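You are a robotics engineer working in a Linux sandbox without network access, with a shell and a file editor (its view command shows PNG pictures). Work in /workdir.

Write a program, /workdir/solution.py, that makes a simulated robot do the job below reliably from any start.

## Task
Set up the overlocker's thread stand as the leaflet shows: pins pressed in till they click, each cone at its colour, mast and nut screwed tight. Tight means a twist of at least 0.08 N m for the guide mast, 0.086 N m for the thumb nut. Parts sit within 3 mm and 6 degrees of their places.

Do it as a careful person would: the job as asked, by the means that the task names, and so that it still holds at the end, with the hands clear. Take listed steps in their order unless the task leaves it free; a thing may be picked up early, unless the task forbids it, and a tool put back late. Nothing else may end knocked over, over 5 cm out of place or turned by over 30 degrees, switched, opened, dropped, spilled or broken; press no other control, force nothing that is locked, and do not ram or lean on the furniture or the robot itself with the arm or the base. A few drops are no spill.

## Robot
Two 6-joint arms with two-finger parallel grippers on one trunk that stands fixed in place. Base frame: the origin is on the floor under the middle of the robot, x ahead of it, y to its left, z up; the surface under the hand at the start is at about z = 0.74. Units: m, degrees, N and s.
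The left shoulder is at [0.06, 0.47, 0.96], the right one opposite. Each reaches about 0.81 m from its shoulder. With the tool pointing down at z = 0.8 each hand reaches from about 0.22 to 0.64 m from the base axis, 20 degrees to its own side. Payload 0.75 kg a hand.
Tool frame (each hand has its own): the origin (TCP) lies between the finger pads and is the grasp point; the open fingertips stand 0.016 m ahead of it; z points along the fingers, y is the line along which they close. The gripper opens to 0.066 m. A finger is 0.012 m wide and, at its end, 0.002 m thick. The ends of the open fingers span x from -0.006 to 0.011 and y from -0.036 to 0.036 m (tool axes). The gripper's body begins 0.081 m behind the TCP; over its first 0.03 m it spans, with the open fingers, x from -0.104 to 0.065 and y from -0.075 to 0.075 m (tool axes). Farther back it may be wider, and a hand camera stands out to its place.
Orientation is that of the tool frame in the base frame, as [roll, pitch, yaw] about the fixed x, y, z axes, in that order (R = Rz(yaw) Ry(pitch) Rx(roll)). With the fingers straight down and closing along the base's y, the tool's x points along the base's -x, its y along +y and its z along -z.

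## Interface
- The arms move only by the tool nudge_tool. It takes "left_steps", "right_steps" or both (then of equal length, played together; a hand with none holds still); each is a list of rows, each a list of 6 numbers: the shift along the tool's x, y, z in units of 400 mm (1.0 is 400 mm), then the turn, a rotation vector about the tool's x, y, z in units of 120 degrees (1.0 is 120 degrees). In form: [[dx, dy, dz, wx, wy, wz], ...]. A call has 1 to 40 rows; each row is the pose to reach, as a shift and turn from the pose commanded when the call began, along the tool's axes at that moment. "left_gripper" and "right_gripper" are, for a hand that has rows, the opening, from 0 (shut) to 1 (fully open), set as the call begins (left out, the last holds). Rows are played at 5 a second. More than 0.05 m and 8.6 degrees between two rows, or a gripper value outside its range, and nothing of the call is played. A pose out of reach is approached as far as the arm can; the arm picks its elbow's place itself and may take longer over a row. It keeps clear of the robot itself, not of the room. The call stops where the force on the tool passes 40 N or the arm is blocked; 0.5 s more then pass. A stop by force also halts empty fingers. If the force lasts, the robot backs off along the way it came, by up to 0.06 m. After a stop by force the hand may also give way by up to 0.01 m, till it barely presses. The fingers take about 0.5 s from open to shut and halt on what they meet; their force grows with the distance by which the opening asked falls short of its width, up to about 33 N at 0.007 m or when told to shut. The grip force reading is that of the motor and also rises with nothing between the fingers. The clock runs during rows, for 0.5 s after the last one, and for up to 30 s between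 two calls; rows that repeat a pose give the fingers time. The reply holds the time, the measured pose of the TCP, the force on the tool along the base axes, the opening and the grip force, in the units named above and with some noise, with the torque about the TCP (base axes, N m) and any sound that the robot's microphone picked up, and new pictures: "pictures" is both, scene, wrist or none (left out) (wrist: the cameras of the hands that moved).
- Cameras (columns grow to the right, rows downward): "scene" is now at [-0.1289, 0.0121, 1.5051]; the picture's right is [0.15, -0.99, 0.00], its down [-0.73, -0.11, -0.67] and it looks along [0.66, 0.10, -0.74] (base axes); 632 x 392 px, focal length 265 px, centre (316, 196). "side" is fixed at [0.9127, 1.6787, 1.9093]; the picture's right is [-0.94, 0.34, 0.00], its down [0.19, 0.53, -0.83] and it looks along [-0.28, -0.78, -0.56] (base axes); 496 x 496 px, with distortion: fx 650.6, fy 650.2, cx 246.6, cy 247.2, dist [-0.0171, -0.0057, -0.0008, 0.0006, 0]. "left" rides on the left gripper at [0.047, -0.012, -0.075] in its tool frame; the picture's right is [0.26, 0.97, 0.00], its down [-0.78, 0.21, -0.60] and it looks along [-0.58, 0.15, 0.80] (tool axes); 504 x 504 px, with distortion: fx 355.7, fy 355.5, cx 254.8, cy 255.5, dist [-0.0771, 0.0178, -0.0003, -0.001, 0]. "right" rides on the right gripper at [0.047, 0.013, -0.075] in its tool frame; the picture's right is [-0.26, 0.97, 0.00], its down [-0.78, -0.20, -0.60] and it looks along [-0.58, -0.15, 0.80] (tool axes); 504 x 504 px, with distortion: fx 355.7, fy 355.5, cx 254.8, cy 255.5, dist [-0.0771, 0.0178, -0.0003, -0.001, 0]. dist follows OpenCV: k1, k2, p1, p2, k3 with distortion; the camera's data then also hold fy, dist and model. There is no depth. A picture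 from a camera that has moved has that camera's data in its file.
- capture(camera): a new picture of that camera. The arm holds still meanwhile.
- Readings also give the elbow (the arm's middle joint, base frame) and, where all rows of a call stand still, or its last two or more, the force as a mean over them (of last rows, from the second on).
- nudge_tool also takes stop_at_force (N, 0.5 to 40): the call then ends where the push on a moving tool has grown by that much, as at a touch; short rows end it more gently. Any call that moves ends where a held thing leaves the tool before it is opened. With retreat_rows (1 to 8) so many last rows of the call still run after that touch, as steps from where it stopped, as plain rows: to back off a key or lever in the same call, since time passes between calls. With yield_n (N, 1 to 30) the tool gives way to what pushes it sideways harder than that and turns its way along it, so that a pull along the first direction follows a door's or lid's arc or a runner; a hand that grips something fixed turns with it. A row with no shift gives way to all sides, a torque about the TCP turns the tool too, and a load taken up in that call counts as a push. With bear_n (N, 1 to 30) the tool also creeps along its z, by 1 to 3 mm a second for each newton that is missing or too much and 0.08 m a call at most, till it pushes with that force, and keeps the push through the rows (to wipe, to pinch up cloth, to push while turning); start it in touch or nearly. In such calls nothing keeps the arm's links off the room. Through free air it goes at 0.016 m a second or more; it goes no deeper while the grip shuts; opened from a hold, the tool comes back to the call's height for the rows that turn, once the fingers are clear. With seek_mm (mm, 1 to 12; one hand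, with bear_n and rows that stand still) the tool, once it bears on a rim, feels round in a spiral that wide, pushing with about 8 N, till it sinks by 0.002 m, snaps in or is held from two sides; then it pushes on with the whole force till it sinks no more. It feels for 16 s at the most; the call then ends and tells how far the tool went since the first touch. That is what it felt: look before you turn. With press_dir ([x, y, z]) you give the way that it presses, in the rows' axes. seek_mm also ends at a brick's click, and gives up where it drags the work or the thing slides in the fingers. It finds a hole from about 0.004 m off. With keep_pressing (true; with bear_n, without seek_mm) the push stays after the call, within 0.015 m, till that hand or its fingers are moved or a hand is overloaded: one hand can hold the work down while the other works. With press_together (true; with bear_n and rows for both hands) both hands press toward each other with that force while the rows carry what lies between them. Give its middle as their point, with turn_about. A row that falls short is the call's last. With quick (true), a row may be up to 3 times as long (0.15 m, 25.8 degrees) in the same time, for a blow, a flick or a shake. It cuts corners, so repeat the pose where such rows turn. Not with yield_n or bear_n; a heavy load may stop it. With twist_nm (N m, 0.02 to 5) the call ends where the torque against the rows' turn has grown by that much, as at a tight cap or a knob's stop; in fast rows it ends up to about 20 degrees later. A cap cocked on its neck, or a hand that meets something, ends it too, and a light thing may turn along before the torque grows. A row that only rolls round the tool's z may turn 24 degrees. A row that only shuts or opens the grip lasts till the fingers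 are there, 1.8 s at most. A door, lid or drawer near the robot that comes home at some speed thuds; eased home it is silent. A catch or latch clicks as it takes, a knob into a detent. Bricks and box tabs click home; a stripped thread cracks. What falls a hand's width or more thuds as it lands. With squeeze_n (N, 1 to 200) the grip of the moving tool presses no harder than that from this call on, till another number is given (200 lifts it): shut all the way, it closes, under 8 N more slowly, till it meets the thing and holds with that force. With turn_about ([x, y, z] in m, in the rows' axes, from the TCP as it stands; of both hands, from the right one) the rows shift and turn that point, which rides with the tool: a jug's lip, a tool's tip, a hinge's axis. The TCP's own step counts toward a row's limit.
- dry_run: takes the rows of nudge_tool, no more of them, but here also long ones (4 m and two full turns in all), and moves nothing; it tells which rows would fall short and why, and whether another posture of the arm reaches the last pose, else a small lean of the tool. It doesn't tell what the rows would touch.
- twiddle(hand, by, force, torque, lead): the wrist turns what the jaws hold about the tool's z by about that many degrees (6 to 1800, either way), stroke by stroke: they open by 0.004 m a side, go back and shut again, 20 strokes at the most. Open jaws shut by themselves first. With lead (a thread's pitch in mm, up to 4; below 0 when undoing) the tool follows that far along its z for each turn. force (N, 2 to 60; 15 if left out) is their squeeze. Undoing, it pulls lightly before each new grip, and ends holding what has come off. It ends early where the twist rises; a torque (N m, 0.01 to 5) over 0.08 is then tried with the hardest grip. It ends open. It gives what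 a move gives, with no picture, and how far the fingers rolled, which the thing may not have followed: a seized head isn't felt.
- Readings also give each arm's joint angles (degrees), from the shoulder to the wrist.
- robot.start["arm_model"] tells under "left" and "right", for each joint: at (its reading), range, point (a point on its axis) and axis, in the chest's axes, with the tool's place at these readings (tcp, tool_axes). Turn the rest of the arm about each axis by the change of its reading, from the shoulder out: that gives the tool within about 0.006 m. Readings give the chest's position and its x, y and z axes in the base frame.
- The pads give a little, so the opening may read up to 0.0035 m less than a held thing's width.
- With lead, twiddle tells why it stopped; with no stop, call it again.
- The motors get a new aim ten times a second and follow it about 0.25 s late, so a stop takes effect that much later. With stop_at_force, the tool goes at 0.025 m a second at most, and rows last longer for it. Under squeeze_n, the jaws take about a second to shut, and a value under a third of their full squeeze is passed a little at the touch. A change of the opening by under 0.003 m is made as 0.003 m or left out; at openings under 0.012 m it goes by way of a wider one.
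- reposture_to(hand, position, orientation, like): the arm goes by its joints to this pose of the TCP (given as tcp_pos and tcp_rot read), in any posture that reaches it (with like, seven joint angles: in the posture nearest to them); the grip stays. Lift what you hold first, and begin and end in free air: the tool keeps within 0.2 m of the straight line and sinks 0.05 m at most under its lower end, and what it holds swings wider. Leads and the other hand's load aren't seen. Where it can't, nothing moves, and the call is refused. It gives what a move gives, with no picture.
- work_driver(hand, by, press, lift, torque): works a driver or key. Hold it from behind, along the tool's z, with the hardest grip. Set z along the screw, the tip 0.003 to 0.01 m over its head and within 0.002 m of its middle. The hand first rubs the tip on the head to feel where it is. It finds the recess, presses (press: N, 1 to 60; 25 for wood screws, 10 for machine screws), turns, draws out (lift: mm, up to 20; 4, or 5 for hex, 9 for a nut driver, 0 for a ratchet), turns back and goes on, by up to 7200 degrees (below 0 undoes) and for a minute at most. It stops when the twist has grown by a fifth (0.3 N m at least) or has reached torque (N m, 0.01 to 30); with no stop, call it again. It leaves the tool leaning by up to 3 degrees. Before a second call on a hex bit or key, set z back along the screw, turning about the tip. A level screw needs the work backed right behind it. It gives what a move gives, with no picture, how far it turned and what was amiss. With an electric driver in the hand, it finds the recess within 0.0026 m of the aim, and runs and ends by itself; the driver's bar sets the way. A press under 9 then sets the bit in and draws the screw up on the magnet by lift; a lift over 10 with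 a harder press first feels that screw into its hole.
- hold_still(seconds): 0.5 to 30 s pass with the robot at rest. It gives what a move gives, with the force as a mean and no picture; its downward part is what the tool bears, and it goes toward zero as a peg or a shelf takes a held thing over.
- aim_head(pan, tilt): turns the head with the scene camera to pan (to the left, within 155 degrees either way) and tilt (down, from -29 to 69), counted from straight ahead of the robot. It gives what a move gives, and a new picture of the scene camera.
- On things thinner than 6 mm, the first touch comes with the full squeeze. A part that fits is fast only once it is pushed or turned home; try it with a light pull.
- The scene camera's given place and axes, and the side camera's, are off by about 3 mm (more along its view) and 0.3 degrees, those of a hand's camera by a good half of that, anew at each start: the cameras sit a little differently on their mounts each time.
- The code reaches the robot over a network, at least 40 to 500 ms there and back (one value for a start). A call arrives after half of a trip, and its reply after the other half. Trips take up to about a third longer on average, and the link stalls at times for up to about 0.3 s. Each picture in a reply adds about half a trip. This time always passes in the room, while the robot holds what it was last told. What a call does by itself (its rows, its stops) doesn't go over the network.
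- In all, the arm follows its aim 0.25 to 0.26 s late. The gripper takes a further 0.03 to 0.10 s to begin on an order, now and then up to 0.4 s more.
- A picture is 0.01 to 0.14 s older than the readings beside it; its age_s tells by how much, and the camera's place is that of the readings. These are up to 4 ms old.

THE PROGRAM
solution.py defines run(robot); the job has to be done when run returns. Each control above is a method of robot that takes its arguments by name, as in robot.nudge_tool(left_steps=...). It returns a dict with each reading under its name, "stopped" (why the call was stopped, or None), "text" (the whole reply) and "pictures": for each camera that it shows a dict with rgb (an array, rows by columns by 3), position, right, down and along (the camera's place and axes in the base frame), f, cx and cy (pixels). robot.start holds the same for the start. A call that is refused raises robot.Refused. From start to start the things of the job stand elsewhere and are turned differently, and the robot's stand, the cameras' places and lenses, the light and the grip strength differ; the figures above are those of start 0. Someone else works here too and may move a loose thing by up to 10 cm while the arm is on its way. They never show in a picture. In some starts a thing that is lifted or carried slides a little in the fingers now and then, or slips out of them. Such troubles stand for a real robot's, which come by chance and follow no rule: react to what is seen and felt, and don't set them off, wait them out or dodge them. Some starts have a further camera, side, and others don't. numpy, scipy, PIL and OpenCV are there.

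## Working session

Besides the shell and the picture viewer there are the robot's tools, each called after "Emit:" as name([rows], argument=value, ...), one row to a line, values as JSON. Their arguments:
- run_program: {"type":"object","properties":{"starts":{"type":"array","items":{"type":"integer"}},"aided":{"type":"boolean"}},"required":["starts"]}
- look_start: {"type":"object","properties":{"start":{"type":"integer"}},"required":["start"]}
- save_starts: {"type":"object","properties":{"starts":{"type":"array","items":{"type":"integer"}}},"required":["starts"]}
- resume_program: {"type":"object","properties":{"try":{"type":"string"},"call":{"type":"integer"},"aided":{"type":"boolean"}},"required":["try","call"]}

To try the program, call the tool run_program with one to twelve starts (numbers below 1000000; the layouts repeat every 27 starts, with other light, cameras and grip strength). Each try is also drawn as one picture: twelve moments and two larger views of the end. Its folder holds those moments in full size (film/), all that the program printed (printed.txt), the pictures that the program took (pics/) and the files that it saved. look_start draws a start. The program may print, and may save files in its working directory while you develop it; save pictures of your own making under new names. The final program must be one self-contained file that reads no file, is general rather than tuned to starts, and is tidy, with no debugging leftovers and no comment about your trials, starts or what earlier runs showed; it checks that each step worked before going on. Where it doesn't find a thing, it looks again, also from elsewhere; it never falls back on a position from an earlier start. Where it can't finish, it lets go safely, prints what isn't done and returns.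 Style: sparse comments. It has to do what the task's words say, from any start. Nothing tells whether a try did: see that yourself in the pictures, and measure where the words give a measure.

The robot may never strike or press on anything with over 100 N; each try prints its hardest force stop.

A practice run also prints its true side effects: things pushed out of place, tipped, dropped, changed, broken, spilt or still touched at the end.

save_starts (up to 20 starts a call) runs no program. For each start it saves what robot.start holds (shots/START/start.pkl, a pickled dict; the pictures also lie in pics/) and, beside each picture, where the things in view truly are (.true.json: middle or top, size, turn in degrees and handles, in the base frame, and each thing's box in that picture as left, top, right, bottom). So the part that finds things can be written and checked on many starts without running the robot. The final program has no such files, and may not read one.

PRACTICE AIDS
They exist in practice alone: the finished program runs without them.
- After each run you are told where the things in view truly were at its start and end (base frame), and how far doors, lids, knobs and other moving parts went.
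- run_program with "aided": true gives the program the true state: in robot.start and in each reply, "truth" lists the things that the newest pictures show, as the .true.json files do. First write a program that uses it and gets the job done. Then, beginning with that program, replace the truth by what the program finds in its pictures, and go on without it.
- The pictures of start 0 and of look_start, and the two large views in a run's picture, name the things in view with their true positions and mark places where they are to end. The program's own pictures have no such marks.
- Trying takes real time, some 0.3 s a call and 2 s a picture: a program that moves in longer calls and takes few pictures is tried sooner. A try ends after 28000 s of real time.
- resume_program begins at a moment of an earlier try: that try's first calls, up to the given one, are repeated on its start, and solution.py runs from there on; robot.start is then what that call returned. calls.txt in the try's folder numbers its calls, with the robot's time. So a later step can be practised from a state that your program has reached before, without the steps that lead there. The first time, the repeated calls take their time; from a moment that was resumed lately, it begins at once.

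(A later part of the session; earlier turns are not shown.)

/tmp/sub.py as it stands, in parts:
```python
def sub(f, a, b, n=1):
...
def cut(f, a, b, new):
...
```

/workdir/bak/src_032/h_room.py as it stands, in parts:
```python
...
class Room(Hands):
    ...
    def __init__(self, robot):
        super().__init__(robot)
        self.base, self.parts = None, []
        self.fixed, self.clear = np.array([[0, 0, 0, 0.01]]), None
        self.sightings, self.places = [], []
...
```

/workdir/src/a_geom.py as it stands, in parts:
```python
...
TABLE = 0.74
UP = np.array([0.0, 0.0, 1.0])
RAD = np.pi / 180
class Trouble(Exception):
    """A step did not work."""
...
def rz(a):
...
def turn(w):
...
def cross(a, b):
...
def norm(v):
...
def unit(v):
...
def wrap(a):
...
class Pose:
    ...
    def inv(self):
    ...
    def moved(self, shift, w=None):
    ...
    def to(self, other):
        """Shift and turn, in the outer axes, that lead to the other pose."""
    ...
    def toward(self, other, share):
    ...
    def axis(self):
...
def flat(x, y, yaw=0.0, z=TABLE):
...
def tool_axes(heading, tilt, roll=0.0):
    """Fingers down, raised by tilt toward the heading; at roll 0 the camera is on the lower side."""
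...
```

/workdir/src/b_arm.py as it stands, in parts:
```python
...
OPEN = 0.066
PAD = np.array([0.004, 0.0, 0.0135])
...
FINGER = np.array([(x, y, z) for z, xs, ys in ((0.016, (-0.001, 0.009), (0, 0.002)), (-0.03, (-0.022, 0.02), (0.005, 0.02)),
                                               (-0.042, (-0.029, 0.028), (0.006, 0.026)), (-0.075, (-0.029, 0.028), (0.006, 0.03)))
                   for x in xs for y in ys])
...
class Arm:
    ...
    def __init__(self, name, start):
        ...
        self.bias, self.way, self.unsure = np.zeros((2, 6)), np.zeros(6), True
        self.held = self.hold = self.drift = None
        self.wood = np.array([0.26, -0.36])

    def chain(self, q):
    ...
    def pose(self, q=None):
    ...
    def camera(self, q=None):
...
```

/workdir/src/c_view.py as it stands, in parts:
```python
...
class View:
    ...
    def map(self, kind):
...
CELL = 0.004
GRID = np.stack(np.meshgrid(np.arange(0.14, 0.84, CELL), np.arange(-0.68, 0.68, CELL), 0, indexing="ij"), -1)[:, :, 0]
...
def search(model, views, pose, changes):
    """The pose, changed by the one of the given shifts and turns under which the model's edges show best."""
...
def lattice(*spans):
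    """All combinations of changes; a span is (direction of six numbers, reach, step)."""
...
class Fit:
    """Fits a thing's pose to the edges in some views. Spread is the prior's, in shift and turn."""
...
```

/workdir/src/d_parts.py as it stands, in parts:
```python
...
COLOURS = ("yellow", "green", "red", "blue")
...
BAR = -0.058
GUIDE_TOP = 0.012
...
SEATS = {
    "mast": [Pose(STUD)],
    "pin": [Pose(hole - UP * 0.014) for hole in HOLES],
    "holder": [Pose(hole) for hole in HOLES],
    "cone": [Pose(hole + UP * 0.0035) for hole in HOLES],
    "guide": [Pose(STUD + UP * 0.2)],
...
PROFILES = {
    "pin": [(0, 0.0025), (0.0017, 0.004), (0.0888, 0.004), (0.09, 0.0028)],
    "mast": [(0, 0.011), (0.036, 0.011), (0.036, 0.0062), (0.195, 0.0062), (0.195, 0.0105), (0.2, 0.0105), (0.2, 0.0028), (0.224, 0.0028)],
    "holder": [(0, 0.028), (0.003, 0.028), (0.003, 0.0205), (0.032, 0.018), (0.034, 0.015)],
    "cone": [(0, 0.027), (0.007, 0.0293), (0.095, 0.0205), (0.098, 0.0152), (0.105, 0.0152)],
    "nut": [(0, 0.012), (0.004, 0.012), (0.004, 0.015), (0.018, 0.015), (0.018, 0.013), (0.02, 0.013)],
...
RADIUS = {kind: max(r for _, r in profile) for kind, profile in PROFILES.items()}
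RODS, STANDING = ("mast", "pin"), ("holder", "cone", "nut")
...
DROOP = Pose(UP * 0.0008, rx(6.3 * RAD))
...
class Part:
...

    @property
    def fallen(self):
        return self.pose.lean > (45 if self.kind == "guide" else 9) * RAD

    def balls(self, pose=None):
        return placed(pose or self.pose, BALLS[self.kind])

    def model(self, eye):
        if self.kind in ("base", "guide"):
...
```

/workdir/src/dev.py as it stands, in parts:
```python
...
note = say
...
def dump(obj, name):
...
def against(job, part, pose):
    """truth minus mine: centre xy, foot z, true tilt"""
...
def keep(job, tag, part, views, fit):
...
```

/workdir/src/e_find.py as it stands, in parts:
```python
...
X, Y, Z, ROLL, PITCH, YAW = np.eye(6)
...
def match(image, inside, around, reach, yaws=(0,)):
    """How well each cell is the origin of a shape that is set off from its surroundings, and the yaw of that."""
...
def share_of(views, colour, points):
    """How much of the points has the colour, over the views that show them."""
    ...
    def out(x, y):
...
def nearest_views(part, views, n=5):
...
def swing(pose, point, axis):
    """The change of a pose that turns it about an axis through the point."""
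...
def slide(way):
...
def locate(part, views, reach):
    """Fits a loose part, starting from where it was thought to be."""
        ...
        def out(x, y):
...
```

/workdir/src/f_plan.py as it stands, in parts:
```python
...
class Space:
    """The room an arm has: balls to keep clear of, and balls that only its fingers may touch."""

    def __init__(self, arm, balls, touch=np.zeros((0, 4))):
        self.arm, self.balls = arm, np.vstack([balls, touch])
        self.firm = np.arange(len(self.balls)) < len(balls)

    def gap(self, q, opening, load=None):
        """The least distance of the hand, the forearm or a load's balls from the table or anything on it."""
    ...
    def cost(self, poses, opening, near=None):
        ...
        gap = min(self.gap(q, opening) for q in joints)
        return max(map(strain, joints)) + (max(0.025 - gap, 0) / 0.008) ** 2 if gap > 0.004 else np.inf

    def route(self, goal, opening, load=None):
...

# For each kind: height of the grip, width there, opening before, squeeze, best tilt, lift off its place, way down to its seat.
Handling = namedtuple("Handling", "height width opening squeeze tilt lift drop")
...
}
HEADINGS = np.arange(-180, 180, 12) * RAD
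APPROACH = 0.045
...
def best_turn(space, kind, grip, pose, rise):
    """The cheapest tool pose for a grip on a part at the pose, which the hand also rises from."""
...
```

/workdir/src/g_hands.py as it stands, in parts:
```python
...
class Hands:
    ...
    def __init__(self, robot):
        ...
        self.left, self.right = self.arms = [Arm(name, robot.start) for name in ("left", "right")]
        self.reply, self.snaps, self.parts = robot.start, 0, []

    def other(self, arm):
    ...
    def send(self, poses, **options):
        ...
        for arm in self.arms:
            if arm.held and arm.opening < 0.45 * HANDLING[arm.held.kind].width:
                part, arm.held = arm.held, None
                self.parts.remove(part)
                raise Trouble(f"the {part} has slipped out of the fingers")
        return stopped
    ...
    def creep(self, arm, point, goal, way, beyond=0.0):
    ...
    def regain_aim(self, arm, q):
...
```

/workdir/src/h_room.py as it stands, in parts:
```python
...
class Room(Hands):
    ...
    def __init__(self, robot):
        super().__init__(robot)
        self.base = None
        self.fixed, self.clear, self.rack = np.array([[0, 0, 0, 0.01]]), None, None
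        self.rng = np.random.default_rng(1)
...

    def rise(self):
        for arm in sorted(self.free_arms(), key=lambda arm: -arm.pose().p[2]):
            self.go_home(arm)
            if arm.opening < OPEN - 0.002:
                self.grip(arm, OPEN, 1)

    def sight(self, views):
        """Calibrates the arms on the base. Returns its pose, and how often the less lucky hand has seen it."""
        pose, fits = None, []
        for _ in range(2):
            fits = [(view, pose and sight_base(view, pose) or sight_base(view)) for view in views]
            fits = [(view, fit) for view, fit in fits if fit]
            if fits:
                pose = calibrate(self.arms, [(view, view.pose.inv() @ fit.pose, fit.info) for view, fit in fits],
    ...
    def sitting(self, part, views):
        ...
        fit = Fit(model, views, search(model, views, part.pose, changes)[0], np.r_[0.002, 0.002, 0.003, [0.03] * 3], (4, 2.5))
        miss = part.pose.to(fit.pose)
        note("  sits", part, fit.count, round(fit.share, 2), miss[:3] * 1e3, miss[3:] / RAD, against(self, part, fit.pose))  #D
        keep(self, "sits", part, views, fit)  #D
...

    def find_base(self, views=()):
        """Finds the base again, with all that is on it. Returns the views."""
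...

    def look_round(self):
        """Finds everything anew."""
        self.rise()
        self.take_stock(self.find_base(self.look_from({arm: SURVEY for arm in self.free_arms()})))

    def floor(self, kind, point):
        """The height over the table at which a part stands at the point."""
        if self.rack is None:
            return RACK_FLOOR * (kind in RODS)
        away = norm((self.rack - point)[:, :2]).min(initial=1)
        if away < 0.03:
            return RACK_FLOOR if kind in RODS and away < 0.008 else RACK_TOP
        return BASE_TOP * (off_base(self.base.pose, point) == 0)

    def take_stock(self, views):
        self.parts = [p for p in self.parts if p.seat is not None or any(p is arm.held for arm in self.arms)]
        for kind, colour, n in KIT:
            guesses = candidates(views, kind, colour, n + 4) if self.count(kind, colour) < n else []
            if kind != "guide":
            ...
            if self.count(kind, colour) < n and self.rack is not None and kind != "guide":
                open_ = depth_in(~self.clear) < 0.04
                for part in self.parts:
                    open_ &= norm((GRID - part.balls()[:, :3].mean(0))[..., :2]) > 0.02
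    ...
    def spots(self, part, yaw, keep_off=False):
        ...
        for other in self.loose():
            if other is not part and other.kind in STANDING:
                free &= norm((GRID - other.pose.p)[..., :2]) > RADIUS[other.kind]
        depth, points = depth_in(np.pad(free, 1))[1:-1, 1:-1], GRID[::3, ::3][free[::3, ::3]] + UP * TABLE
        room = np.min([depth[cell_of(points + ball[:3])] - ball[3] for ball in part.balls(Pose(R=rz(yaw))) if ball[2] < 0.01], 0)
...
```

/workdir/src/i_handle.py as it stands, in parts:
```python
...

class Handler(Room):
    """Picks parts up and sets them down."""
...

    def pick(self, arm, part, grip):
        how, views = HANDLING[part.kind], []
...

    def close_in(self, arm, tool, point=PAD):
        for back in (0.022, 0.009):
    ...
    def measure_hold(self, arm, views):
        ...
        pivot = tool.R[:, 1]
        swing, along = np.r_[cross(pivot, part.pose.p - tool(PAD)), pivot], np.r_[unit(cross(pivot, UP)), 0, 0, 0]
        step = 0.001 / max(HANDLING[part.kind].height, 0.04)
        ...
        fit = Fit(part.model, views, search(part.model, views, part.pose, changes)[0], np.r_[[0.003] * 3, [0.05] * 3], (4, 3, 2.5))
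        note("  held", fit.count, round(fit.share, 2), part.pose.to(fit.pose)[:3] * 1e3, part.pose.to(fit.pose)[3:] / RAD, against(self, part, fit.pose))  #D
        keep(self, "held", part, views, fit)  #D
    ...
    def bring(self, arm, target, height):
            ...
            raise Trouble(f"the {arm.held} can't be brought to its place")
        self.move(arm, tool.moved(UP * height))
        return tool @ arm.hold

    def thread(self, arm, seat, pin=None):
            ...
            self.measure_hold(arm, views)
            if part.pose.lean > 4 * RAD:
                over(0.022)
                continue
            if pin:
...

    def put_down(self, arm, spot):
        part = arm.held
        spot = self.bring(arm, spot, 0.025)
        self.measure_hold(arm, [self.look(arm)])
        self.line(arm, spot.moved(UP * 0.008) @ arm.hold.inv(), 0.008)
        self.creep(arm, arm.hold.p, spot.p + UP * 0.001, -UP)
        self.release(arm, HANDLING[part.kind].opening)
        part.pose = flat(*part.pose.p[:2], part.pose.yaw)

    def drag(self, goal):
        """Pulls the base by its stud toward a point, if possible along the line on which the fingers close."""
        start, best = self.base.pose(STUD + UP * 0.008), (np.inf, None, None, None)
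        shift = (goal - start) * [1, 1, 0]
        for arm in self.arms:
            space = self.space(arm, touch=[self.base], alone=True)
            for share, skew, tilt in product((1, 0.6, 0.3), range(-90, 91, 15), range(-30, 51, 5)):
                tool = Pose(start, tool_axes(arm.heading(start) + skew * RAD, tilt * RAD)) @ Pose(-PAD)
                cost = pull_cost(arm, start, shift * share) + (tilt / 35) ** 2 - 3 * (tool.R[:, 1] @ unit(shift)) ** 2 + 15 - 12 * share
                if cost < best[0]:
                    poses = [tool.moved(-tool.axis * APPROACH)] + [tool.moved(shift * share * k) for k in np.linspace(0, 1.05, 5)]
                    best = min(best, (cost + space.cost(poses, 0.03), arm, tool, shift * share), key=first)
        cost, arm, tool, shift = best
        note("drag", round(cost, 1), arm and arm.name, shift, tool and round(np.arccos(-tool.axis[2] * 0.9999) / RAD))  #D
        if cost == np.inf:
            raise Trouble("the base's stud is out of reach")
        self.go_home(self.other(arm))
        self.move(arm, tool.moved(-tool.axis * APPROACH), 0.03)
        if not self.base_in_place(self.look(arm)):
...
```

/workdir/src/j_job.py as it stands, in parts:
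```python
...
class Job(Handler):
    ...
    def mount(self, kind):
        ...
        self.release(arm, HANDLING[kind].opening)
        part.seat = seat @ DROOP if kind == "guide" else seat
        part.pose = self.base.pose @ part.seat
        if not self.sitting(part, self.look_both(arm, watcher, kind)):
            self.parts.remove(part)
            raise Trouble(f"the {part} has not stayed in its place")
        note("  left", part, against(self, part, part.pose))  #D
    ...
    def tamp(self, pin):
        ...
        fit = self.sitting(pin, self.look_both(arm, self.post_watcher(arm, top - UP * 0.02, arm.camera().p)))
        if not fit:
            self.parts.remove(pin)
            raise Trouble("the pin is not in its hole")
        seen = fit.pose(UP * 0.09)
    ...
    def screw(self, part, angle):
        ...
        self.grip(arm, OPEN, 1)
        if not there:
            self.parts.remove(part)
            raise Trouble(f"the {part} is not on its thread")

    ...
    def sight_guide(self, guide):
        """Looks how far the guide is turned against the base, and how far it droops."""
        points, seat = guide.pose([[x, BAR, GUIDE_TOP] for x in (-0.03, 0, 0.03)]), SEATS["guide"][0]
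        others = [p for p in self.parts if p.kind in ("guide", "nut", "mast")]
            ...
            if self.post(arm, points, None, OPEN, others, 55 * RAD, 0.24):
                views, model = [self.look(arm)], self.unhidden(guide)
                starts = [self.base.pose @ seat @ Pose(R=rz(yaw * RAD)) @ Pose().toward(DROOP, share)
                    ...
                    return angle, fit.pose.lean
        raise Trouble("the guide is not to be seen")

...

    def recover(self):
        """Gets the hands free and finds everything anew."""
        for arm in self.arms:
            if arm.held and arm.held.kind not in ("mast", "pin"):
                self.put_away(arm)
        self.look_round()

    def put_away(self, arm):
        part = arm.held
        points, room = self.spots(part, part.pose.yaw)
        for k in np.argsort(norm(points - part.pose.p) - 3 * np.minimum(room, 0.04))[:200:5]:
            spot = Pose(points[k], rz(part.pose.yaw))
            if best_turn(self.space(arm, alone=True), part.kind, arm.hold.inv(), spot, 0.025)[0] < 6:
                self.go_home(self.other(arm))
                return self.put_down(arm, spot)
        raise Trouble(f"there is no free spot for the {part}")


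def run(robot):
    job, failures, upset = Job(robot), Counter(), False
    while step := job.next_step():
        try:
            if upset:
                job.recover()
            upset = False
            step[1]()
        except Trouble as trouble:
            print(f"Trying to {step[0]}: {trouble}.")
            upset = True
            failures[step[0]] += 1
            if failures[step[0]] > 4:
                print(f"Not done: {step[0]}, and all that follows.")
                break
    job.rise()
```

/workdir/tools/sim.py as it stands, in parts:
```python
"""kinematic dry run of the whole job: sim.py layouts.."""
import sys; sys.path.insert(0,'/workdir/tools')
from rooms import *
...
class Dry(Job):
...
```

View /workdir/v/a.png

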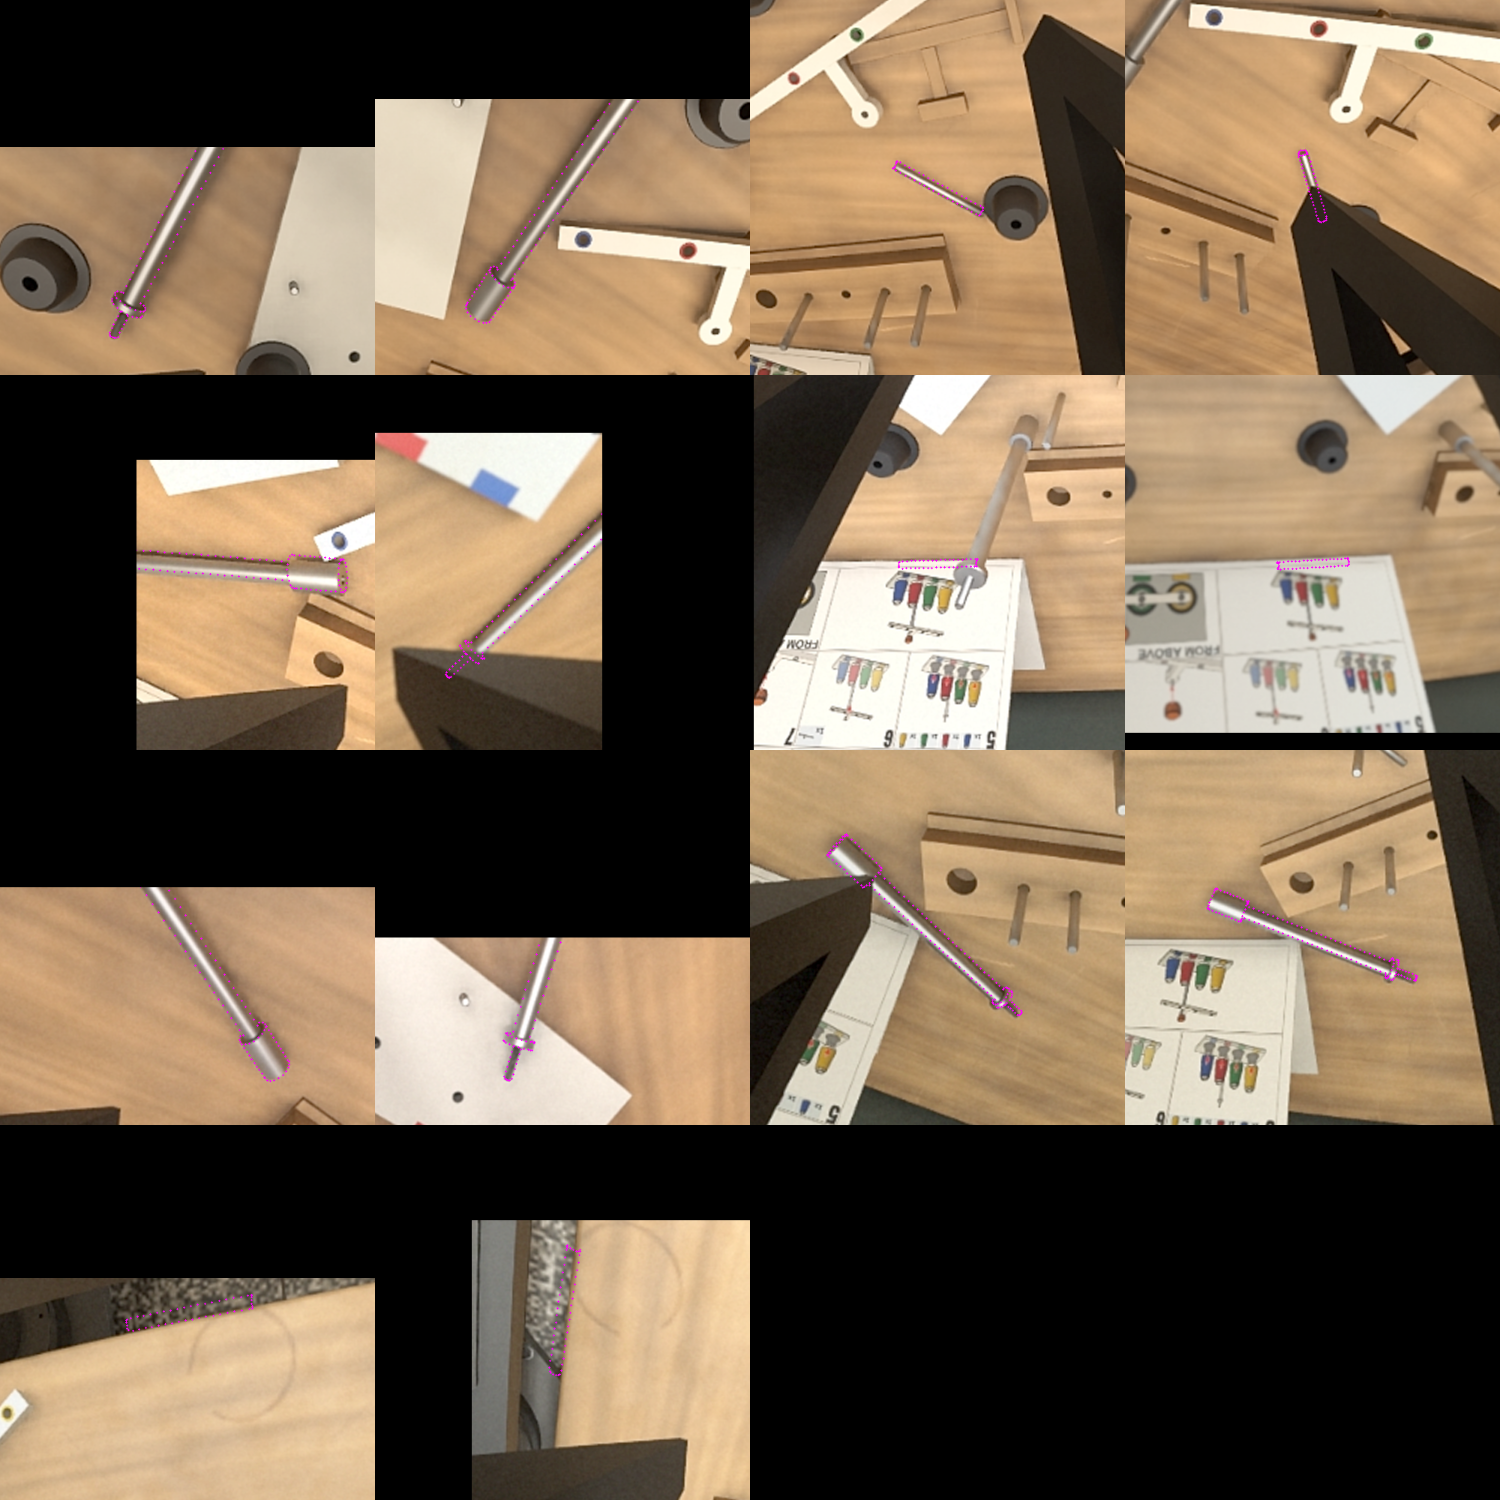

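```bash
cd /workdir && cat > /tmp/h1.py <<'E'
import re,glob,collections,numpy as np
S=collections.defaultdict(list)
for f in glob.glob('runs/042_start*/out.txt'):
    kind=None
    for l in open(f):
        if l.startswith('pick'): kind=[k for k in ('mast','pin','holder','cone','guide','nut') if k in l][0]; 
        m=re.match(r'  held (\d+) ([\d.]+) \[([^\]]*)\] \[([^\]]*)\]',l)
        if m: S[kind].append((int(m[1]),float(m[2]),np.linalg.norm(np.array(m[3].split(),float)),np.linalg.norm(np.array(m[4].split(),float)),float(m[3].split()[2])))
for k,v in S.items():
    v=np.array(v); print(k,len(v),'share',np.percentile(v[:,1],[0,5,25,50]).round(2),'count',np.percentile(v[:,0],[0,5,50]),'shift',np.percentile(v[:,2],[50,90,100]).round(1),'turn',np.percentile(v[:,3],[50,90,100]).round(1),'dz',v[:,4].min(),v[:,4].max())
E
python3 /tmp/h1.py; grep -h "  sits" runs/042_start*/out.txt | awk '{print $2,$3,$4,$5}' | sort | awk '{k=($2=="cone")?"cone":$1; s=($2=="cone")?$4:$3; a[k]=a[k]" "s} END{for(k in a) print k,a[k]}'
```

```text
holder 90 share [0.13 0.66 0.75 0.8 ] count [ 7.   40.45 79.5 ] shift [0.7 1.4 9. ] turn [0.6 1.7 7.6] dz -8.95 1.66
mast 38 share [0.44 0.56 0.61 0.64] count [59.   81.85 93.  ] shift [1.9 5.4 9.3] turn [0.4 2.2 2.8] dz -6.67 4.21
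pin 158 share [0.55 0.68 0.78 0.86] count [42. 51. 66.] shift [1.  5.1 9.6] turn [0.5 3.2 6. ] dz -9.5 4.89
cone 71 share [0.55 0.58 0.67 0.73] count [ 80.   87.5 137. ] shift [0.8 2.1 7.6] turn [0.3 0.8 1. ] dz -7.57 1.57
guide 16 share [0.47 0.54 0.74 0.78] count [ 94.  104.5 120. ] shift [0.5 1.5 2. ] turn [0.4 0.7 0.8] dz -1.18 0.76
nut 31 share [0.48 0.52 0.58 0.63] count [24.  25.5 52. ] shift [0.8 2.3 2.8] turn [0.9 2.8 3.7] dz -1.16 1.59
guide  0.86 0.82 0.78 0.91 0.84 0.92 0.92 0.13
nut  0.74
pin  0.66 0.66 0.74 0.74 0.68 0.77 0.85 0.7 0.72 0.73 0.73 0.73 0.7 0.73 0.73 0.74 0.77 0.73 0.82 0.89 0.73 0.73 0.77 0.83 0.77 0.77 0.77 0.79 0.79 0.8 0.8 0.85
mast  0.52 0.69 0.62 0.66 0.69 0.72 0.73 0.71 0.13
holder  0.62 0.68 0.68 1.0 0.71 0.65 0.76 0.66 0.67 0.74 0.78 0.78 0.71 0.75 0.75 0.78 0.71 0.79 0.76 0.9 0.76 0.8 0.77 0.81 0.78 0.79 0.8 0.85 0.92 0.82 0.84 0.91
cone  0.88 0.86 0.85 0.88 0.88 0.9 0.9 0.92 0.85 0.88 0.86 0.84 0.88 0.91 0.88 0.9 0.85 0.9 0.76 0.9 0.89 0.86 0.9 0.89 0.64 0.88 0.87 0.87 0.8 0.87 0.8 0.92
```

```bash
cd /workdir && cat > /tmp/ed3.py <<'E'
import sys; sys.path.insert(0,'/workdir/tools')
from sub import *
f='src/d_parts.py'
sub(f,'''    def balls(self, pose=None):''','''    @property
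    def lying(self):
        return self.pose.lean > 45 * RAD

    def width(self, height):
        return 0.014 if self.kind == "guide" else 2 * np.interp(height, *np.transpose(PROFILES[self.kind]))

    def balls(self, pose=None):''')
sub(f,'''        return self.pose.lean > (45 if self.kind == "guide" else 9) * RAD''','''        return self.pose.lean > 9 * RAD''')

f='src/f_plan.py'
sub(f,'''    """The room an arm has: balls to keep clear of, and balls that only its fingers may touch."""

    def __init__(self, arm, balls, touch=np.zeros((0, 4))):
        self.arm, self.balls = arm, np.vstack([balls, touch])
''','''    """The room an arm has: balls to keep clear of, and balls that only its fingers may touch."""

    def __init__(self, arm, balls, touch=np.zeros((0, 4))):
        self.arm, self.balls = arm, np.vstack([balls, touch])
''')
sub(f,'''        return max(map(strain, joints)) + (max(0.025 - gap, 0) / 0.008) ** 2 if gap > 0.004 else np.inf
''','''        failed = sum(norm(pose.p - poses[0].p) < 0.12 and norm(pose.to(poses[0])[3:]) < 20 * RAD for pose in self.arm.failed)
        return max(map(strain, joints)) + (max(0.025 - gap, 0) / 0.008) ** 2 + 3 * failed if gap > 0.004 else np.inf
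''')
cut(f,'# For each kind: height of the grip','HEADINGS =','''# For each kind: height of the grip, opening before, squeeze, best tilt, lift off its place, way down to its seat,
# and the height at which it is taken when it lies.
Handling = namedtuple("Handling", "height opening squeeze tilt lift drop neck")
HANDLING = {
    "mast": Handling(0.135, 0.036, 200, 45, 0.04, 0.014, 0.145),
    "pin": Handling(0.074, 0.024, 200, 35, 0.04, 0.014, 0.078),
    "holder": Handling(0.021, 0.058, 15, 15, 0.03, 0.076, 0.027),
    "cone": Handling(0.076, 0.066, 14, 25, 0.03, 0.073, 0.085),
    "guide": Handling(0.008, 0.028, 200, 0, 0.04, 0.024, None),
    "nut": Handling(0.012, 0.05, 200, 40, 0.03, 0.012, 0.014),
}
''')
sub('src/b_arm.py','''        self.held = self.hold = self.drift = None
''','''        self.held = self.hold = self.drift = None
        self.failed = []
''')
f='src/g_hands.py'
sub(f,'''            if arm.held and arm.opening < 0.45 * HANDLING[arm.held.kind].width:
                part, arm.held = arm.held, None
                self.parts.remove(part)
''','''            if arm.held and arm.opening < 0.45 * arm.held.width(HANDLING[arm.held.kind].height):
                part, arm.held = arm.held, None
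                part.pose = flat(*part.pose.p[:2], part.pose.yaw)
''')
sub(f,'''self.reply, self.snaps, self.parts = robot.start, 0, []''','''self.reply, self.snaps = robot.start, 0''')

f='src/h_room.py'
sub(f,'''        self.base = None
''','''        self.base, self.parts = None, []
''')
sub(f,'''                open_ = depth_in(~self.clear) < 0.04
''','''                open_ = depth_in(depth_in(~self.clear) < 0.05) > 0.056
''')
cut(f,'    def rise(self)','    def sight(self','''    def rise(self):
        """The free hands let go of whatever they touch, and go up and home."""
        for arm in sorted(self.free_arms(), key=lambda arm: -arm.pose().p[2]):
            if arm.opening < OPEN - 0.002:
                self.grip(arm, arm.opening + 0.012, 3)
                space, back = self.space(arm), arm.line(arm.pose() @ Pose(-UP * APPROACH))
                if back and space.gap(arm.q, arm.opening) < min(0.015, space.gap(back[-1], arm.opening)):
                    self.follow({arm: back})
            self.go_home(arm)
            if arm.opening < OPEN - 0.002:
                self.grip(arm, OPEN, 1)

''')
sub(f,'''        miss = part.pose.to(fit.pose)
        note("  sits"''','''        if part.kind == "guide" and fit.share < 0.5:
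            fit = self.fit_guide(part, views)
        miss = part.pose.to(fit.pose)
        note("  sits"''')
sub(f,'''    def find_base(self''','''    def fit_guide(self, guide, views):
        """Fits the guide on the mast, however it is turned and however far it droops."""
        seat, model = SEATS["guide"][0], self.unhidden(guide)
        starts = [self.base.pose @ seat @ Pose(R=rz(yaw * RAD)) @ Pose().toward(DROOP, share)
                  for yaw in range(0, 360, 10) for share in (0, 0.33, 0.67, 1)]
        guess = max((search(model, views, pose, lattice((YAW, 0.09, 0.011))) for pose in starts), key=lambda found: found[1])[0]
        fit = Fit(model, views, guess, np.array([0.0005, 0.0005, 0.0005, 0.03, 0.03, 0.05]), (6, 4, 2.5))
        if fit.share > 0.5:
            guide.seat = Pose(seat.p, self.base.pose.R.T @ fit.pose.R)
            guide.pose = self.base.pose @ guide.seat
        return fit

    def check_seats(self, views):
        """A part that was not yet fast may have come off, and one that was missed may sit in its place after all."""
        for kind, seats in SEATS.items():
            for slot in range(len(seats)):
                known = self.seated(kind).get(slot)
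                part = known or Part(kind, Pose(), COLOURS[slot] if kind == "cone" else None).put(self.base, slot)
                if not (known and (known.fast or kind in ("holder", "cone"))):
                    there = self.sitting(part, views) and part.has_colour(views)
                    if known and not there:
                        self.parts.remove(part)
                    elif there and not known:
                        self.parts.append(part)
            if len(self.seated(kind)) < len(seats):
                return

    def find_base(self''')
cut(f,'    def look_round','    def floor','''    def look_round(self):
        """Finds everything anew, with more looks at the places where something has changed."""
        places = [part.pose.p for part in self.loose()]
        self.rise()
        for arm in self.free_arms():
            self.regain_aim(arm, HOME)
        views = self.find_base(self.look_from({arm: SURVEY for arm in self.free_arms()}))
        for _ in range(3):
            self.check_seats(views)
            self.take_stock(views)
            dump((self, views), "round%d.pkl" % self.robot.n)  #D
            if len(self.parts) == sum(n for _, _, n in KIT) and not any(part.fallen and part.kind in RODS for part in self.loose()):
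                break
            point = max(places or [self.base.pose.p], key=lambda p: min([norm(p - part.pose.p) for part in self.loose() if not part.fallen] + [1]))
            point = point * [1, 1, 0] + np.r_[self.rng.normal(0, 0.05, 2), TABLE]
            views += self.look_from({arm: self.postures_over(arm, point, 2) for arm in self.free_arms()})

''')
sub('src/d_parts.py','''    def balls(self, pose=None):''','''    def put(self, base, slot):
        """Notes that the part sits in a place on the base."""
        self.slot, self.seat = slot, SEATS[self.kind][slot] @ (DROOP if self.kind == "guide" else Pose())
        self.pose = base.pose @ self.seat
        return self

    def has_colour(self, views):
        return not self.colour or share_of(nearest_views(self, views), self.colour, self.pose(np.outer([0.02, 0.035, 0.05], UP))) > 0.25

    def balls(self, pose=None):''')

f='src/i_handle.py'
cut(f,'    def pick(self','    def close_in','''    def grasp(self, arm, part, grip, squeeze):
        """Looks at a part from near by, and shuts the fingers on it."""
        how, views = HANDLING[part.kind], []
        ready = grip.moved(-grip.axis * APPROACH)
        self.go_home(self.other(arm))
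        if part.kind in (*RODS, "guide") or part.fallen:
            points = part.pose(np.linspace(grip(PAD), grip(PAD) - UP * min(0.04, how.height), 3))
            if self.post(arm, points, (part.pose @ ready)(arm.mount.p), OPEN, [part], 35 * RAD):
                views.append(self.look(arm))
        self.move(arm, part.pose @ ready, how.opening)
        views.append(self.look(arm))
        fit = locate(part, views, 0.01)
        note("pick", part, arm.name, "tilt", round(np.arccos(-grip.axis[2] * 0.99999) / RAD), fit and (fit.count, round(fit.share, 2), part.pose.to(fit.pose)[:3] * 1e3, against(self, part, fit.pose)), part.colour and share_of(views, part.colour, part.pose(np.outer([0.02, 0.035, 0.05], UP))))  #D
        keep(self, "pick", part, views, fit)  #D
        if not fit or fit.share < 0.45 or not part.has_colour(views):
            raise Trouble(f"the {part} is not where it was")
        part.pose = fit.pose
        tool = part.pose @ grip
        if part.lying:
            tool.p[2] += max(TABLE + 0.001 - tool(FINGER)[:, 2].min(), 0)
        self.close_in(arm, tool)
        self.grip(arm, 0, 7 if squeeze > 8 else 15, squeeze_n=squeeze)
        note("  gripped", arm.opening, self.reply[arm.name + "_grasp_force"], (arm.pose()(PAD) - tool(PAD)) * 1e3)  #D
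        if abs(arm.opening + 0.001 - part.width(grip(PAD)[2])) > 0.004:
            self.release(arm, how.opening)
            raise Trouble(f"the {part} is not in the fingers")
        arm.held, arm.hold = part, arm.pose().inv() @ part.pose
        arm.hold.p[1] -= arm.hold(grip(PAD))[1]

    def pick(self, arm, part, grip):
        how = HANDLING[part.kind]
        self.grasp(arm, part, grip, how.squeeze)
        self.line(arm, arm.pose().moved((part.pose.axis if part.kind in RODS else UP) * how.lift), 0.008)

    def stand_up(self, part):
        """Takes a lying part near its top, so loosely that it swings upright as it is lifted, and stands it on the table."""
        how, options = HANDLING[part.kind], []
        point, heading = part.pose(UP * how.neck), np.arctan2(part.pose.axis[1], part.pose.axis[0])
        point[2] = max(point[2] - 0.1 * part.width(how.neck), TABLE + 0.0055)
        for arm in self.arms:
            space = self.space(arm, touch=[part], alone=True)
            for way, tilt, cant, share in product((0, np.pi), range(-35, 36, 7), range(-30, 31, 10), (0, 0.5, 1)):
                R = tool_axes(heading + way, tilt * RAD)
                tool = Pose(point, turn(part.pose.axis * cant * RAD) @ R) @ Pose(-PAD)
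                top = Pose(point + share * (part.pose.p - point) + UP * (how.neck + 0.02), R) @ Pose(-PAD)
                cost = space.cost([tool, tool @ Pose(-UP * APPROACH), top], how.opening)
                options.append((cost + (tilt / 30) ** 2 + (cant / 15) ** 2 + abs(share - 0.5), arm, tool, top))
        cost, arm, tool, top = min(options, key=first)
        note("stand up", part, round(cost, 1), arm.name, round(np.arccos(-tool.axis[2] * 0.99999) / RAD), round(np.arcsin(tool.R[2, 1]) / RAD))  #D
        if cost == np.inf or part.pose.lean > 130 * RAD:
            raise Trouble(f"the fallen {part} can't be taken up")
        self.grasp(arm, part, part.pose.inv() @ tool, LOOSE)
        if self.line(arm, top, 0.005):
            self.line(arm, top, 0.005)
        self.grip(arm, 0, 7, squeeze_n=how.squeeze)
        part.pose = Pose(arm.pose()(PAD) - UP * how.neck)
        arm.hold = arm.pose().inv() @ part.pose
        watcher = self.other(arm)
        posted = self.post(watcher, part.pose(np.outer([0, 0.3, 0.6], UP) * how.neck), arm.camera().p, OPEN, [part], 25 * RAD, 0.25)
        if self.measure_hold(arm, self.look_both(arm, watcher if posted else None)).share < 0.4:
            raise Trouble(f"the {part} is not to be seen in the fingers")
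        self.put_away(arm)

''')
sub(f,'''class Handler(Room):''','''LOOSE = 4


class Handler(Room):''')
cut(f,'''        swing, along = np.r_[cross(pivot''','''        note("  held"''','''        about, step = swing(part.pose, tool(PAD), pivot), 0.001 / max(HANDLING[part.kind].height, 0.04)
        changes = lattice((about, 8 * step, step), (slide(unit(cross(pivot, UP))), 0.003, 0.001), (Z, 0.008, 0.002), (slide(pivot), 0.002, 0.001))

        def fitted(guess):
            return Fit(part.model, views, search(part.model, views, guess, changes)[0], np.r_[[0.003] * 3, [0.05] * 3], (4, 3, 2.5))

        fit = fitted(part.pose)
        if fit.share < 0.5:
            note("  held?", fit.count, round(fit.share, 2))  #D
            guesses = [Pose(tool(PAD), turn(pivot * a)) @ Pose(-tool(PAD)) @ part.pose for a in np.arange(-96, 97, 4) * RAD]
            found = [search(part.model, views, guess, lattice((swing(guess, tool(PAD), pivot), 2 * RAD, step), (slide(guess.axis), 0.024, 0.003),
                                                              (slide(cross(pivot, guess.axis)), 0.004, 0.002))) for guess in guesses]
            wide = fitted(max(found, key=lambda f: f[1])[0])
            fit = wide if wide.share > max(0.45, 1.3 * fit.share) and wide.count > fit.count else fit
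''')
sub(f,'''            if part.pose.lean > 4 * RAD:
                over(0.022)
''','''            if part.pose.lean > 15 * RAD:
                raise Trouble(f"the {part} has swung in the fingers")
            if part.pose.lean > 4 * RAD:
                over(0.022)
''')
cut(f,'    def put_down(self','    def drag(self','''    def put_down(self, arm, spot):
        part = arm.held
        spot = self.bring(arm, spot, 0.025)
        watcher = self.post_watcher(arm, spot.p + UP * 0.02, arm.camera().p) if part.kind in RODS else None
        for height in (0.016, 0.008) if watcher else (0.008,):
            self.measure_hold(arm, self.look_both(arm, watcher) if watcher else [self.look(arm)])
            self.line(arm, spot.moved(UP * height) @ arm.hold.inv(), 0.008)
        self.creep(arm, arm.hold.p, spot.p + UP * 0.001, -UP)
        self.release(arm, HANDLING[part.kind].opening)
        part.pose = flat(*part.pose.p[:2], part.pose.yaw)

    def put_away(self, arm):
        """Stands the held part on the nearest spot that is free and handy."""
        part, options = arm.held, []
        space, (points, room) = self.space(arm, alone=True), self.spots(part, part.pose.yaw)
        rough = 10 * norm(points - part.pose.p) + (np.maximum(0.05 - room, 0) / 0.015) ** 2
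        for k in np.argsort(rough)[:400:8]:
            spot = Pose(points[k], rz(part.pose.yaw))
            options.append((rough[k] + best_turn(space, part.kind, arm.hold.inv(), spot, 0.025)[0], spot))
        cost, spot = min(options, key=first, default=(np.inf, None))
        note("put away", part, round(cost, 1), spot and spot.p)  #D
        if cost == np.inf:
            raise Trouble(f"there is no free spot for the {part}")
        self.go_home(self.other(arm))
        self.put_down(arm, spot)

''')
sub(f,'''        self.move(arm, tool.moved(UP * height))
        return tool @ arm.hold''','''        self.move(arm, tool.moved(UP * height))
        return tool @ arm.hold''')

f='src/h_room.py'
sub(f,'''            if other is not part and other.kind in STANDING:
                free &= norm((GRID - other.pose.p)[..., :2]) > RADIUS[other.kind]
''','''            for ball in other.balls()[::2] if other is not part else ():
                free &= norm((GRID - ball[:3])[..., :2]) > ball[3] + CELL
''')

f='src/j_job.py'
sub(f,'''        part.seat = seat @ DROOP if kind == "guide" else seat
        part.pose = self.base.pose @ part.seat
        if not self.sitting(part, self.look_both(arm, watcher, kind)):
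            self.parts.remove(part)
''','''        if not self.sitting(part.put(self.base, slot), self.look_both(arm, watcher, kind)):
            part.seat, part.fast = None, False
''')
sub(f,'''        if not fit:
            self.parts.remove(pin)
''','''        if not fit:
''')
sub(f,'''        if not there:
            self.parts.remove(part)
''','''        if not there:
''')
cut(f,'''                views, model = [self.look(arm)], self.unhidden(guide)''','''        raise Trouble("the guide is not to be seen")''','''                fit = self.fit_guide(guide, [self.look(arm)])
                angle = wrap(fit.pose.yaw - self.base.pose.yaw)
                note("  askew", fit.count, round(fit.share, 2), round(angle / RAD, 1), fit.doubt[3:] / RAD, against(self, guide, fit.pose))  #D
                if fit.share > 0.5:
                    return angle, fit.pose.lean
''')
sub(f,'''        points, seat = guide.pose([[x, BAR, GUIDE_TOP] for x in (-0.03, 0, 0.03)]), SEATS["guide"][0]''','''        points = guide.pose([[x, BAR, GUIDE_TOP] for x in (-0.03, 0, 0.03)])''')
cut(f,'    def recover(self',None,'''    def recover(self):
        """Gets the hands free, finds everything anew and stands up what has fallen."""
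        for arm in self.arms:
            if arm.held and (arm.held.kind not in RODS or arm.held.fallen):
                self.put_away(arm)
        if self.clear is not None:
            self.look_round()
        for part in self.loose():
            if part.lying and len(self.free_arms()) == 2:
                self.stand_up(part)

    def leave(self):
        """Sets down what is still held, and takes the hands away."""
        for action in [partial(self.put_away, arm) for arm in self.arms if arm.held] + [self.rise] * 2:
            try:
                action()
            except (Trouble, self.robot.Refused) as trouble:
                print(f"On leaving: {trouble}.")


def run(robot):
    job, failures, upset = Job(robot), Counter(), False
    while step := job.next_step():
        words, action = step
        try:
            (job.recover if upset else action)()
            upset = False
        except (Trouble, robot.Refused) as trouble:
            print(f"Trying to {words}: {trouble}.")
            for arm in job.arms:
                arm.failed.append(arm.pose())
            upset = True
            failures[words] += 1
            if failures[words] > 7:
                print(f"Not done: {words}, and all that follows.")
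                break
    job.leave()
''')
E
python3 /tmp/ed3.py && grep -n "\.width" src/*.py | head; cat tools/sim.py | head -80
```

```text
src/g_hands.py:33:            if arm.held and arm.opening < 0.45 * arm.held.width(HANDLING[arm.held.kind].height):
src/i_handle.py:60:        if abs(arm.opening + 0.001 - part.width(grip(PAD)[2])) > 0.004:
src/i_handle.py:75:        point[2] = max(point[2] - 0.1 * part.width(how.neck), TABLE + 0.0055)
"""kinematic dry run of the whole job: sim.py layouts.."""
import sys; sys.path.insert(0,'/workdir/tools')
from rooms import *
class F:
    def __init__(s,p): s.pose=p; s.share=1; s.count=99
LOG=[]
def nt(*a):
    if a[0] in('fetch','aside','drag','shift','swing'): LOG.append(a)
off.note=nt; off.keep=lambda *a:None; off.against=lambda *a:''; off.locate=lambda part,*a,**k:F(part.pose)
_shown=off.shown; off.shown=lambda v,p:True
off.Arm.lag=lambda s,q,w:np.zeros(6); off.Arm.give=lambda s,q,f:np.zeros(6)
class Dry(Job):
    def upd(s):
        for a in s.arms:
            if a.held: a.held.pose=a.pose()@a.hold
    def play(s,commands,**o):
        for a,c in commands.items():
            a.q=c[-1].copy(); s.reply['clock']+=len(c)*.2+.7
            if a.name+'_gripper' in o: a.opening=o[a.name+'_gripper']*OPEN
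            s.maxq=max(s.maxq,max(q[2] for q in c))
        s.upd()
    def follow(s,paths,learn=True,rest=3,**o): return s.play(paths,**o)
    def shift(s,arm,by,rows=2):
        q=arm.solve(arm.pose().moved(by),arm.q)
        if q is None: raise Trouble('reach in shift')
        s.play({arm:[q]})
    def grip(s,arm,width,wait=4,**o): arm.opening=width or s.width
    def look(s,arm): return None
    def sitting(s,part,views): return F(part.pose)
    def glance(s,eye,arm,kind):
        v=types.SimpleNamespace(anchored=not(eye is arm and kind in('mast','guide')),pose=eye.camera()); return v
    def post_watcher(s,arm,point,across):
        w=super().post_watcher(arm,point,across)
        if not w: s.blind.append(arm.held.kind)
        else: LOG.append(('w',round(np.arccos(level(point-across)@level(point-w.camera().p))/RAD),round(norm(point-w.camera().p)*100)))
        return w
    def measure_hold(s,*a): pass
    def measure_lean(s,arm,pin,views): return pin.pose
    def base_in_place(s,v): return True
    def find_base(s): s.rise()
    def pick(s,arm,part,grip): s.width=HANDLING[part.kind].width; LOG.append(('pick',arm.name[0],round(np.arccos(-grip.axis[2]*.9999)/RAD))); super().pick(arm,part,grip)
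    def drag(s,g): s.width=.006; super().drag(g)
    def press(s,*a): return True
    def haul(s,arm,shift): s.play({arm:[arm.solve(arm.pose().moved(shift),arm.q)]})
    def roll(s,arm,angle,step,**o): arm.q[5]=-arm.side*angle; s.reply['text']='snap torque grew'; return True
def go(n):
    J=room(n); J.__class__=Dry; J.reply={'clock':0,'text':'snap','stopped':None,'left_moment':[0,0,1],'right_moment':[0,0,1],'left_grasp_force':0,'right_grasp_force':0}; J.maxq=0; J.blind=[]; J.aside=False
    class Rb: truth=[]
    J.robot=Rb
    for a in J.arms: a.opening=OPEN; a.held=None
    LOG.clear(); err=''; t=time.time()
    try: whole(J)
    except Trouble as e: err='!! '+str(e)+' @'+'/'.join(f.name for f in traceback.extract_tb(e.__traceback__)[2:])
    out=[]
    for l in LOG:
        if l[0]=='fetch': out.append(f'{l[1][0]}{min(l[3]):.0f}')
        elif l[0]=='pick': out[-1]+=f'{l[1]}{l[2]}'
        elif l[0]=='w': out[-1]+=f'/{l[1]}' if out[-1][0] in 'mpgn' or not 50<l[1]<130 else ''
        elif l[0]=='swing': out.append(f'S{l[1]:.0f}{l[2][0]}{l[4]}')
        elif l[0]=='aside': out.append(f'A{l[1].kind[0]}{l[2]:.0f}')
        elif l[0]=='drag': out.append(f'D{l[1]:.0f}{l[2] and l[2][0]}{norm(l[3] if l[3] is not None else [0])*100:.0f}cm')
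    P=J.base.pose
    print(n,'%.2f/%.2f'%tuple(norm((P(STUD)-a.shoulder)[:2]) for a in J.arms),' '.join(out),J.blind or '',err,'%.0fs'%(time.time()-t),flush=True)
    return J
def whole(J):
    J.shift_base()
    for kind,seats in SEATS.items():
        for _ in seats: J.mount(kind)
        if kind in SCREWS: J.width=SCREWS[kind][1]; J.tighten(J.seated(kind)[0])
    g=J.seated('guide')[0]; g.seat=SEATS['guide'][0]@Pose(R=rz(-.55)); J.set_base(J.base.pose)
    pts=g.pose([[x, BAR, GUIDE_TOP] for x in (-0.03, 0, 0.03)]); arm=min(J.arms,key=lambda arm: norm(arm.shoulder - g.pose.p)); J.go_home(J.other(arm))
    if not J.post(arm, pts, None, OPEN, [p for p in J.parts if p.kind in ("guide", "nut", "mast")], 55 * RAD, 0.24): J.blind.append('look')
    J.swing_guide(g)
    J.rise()
if __name__=='__main__':
    for n in sys.argv[1:]: go(int(n))
```

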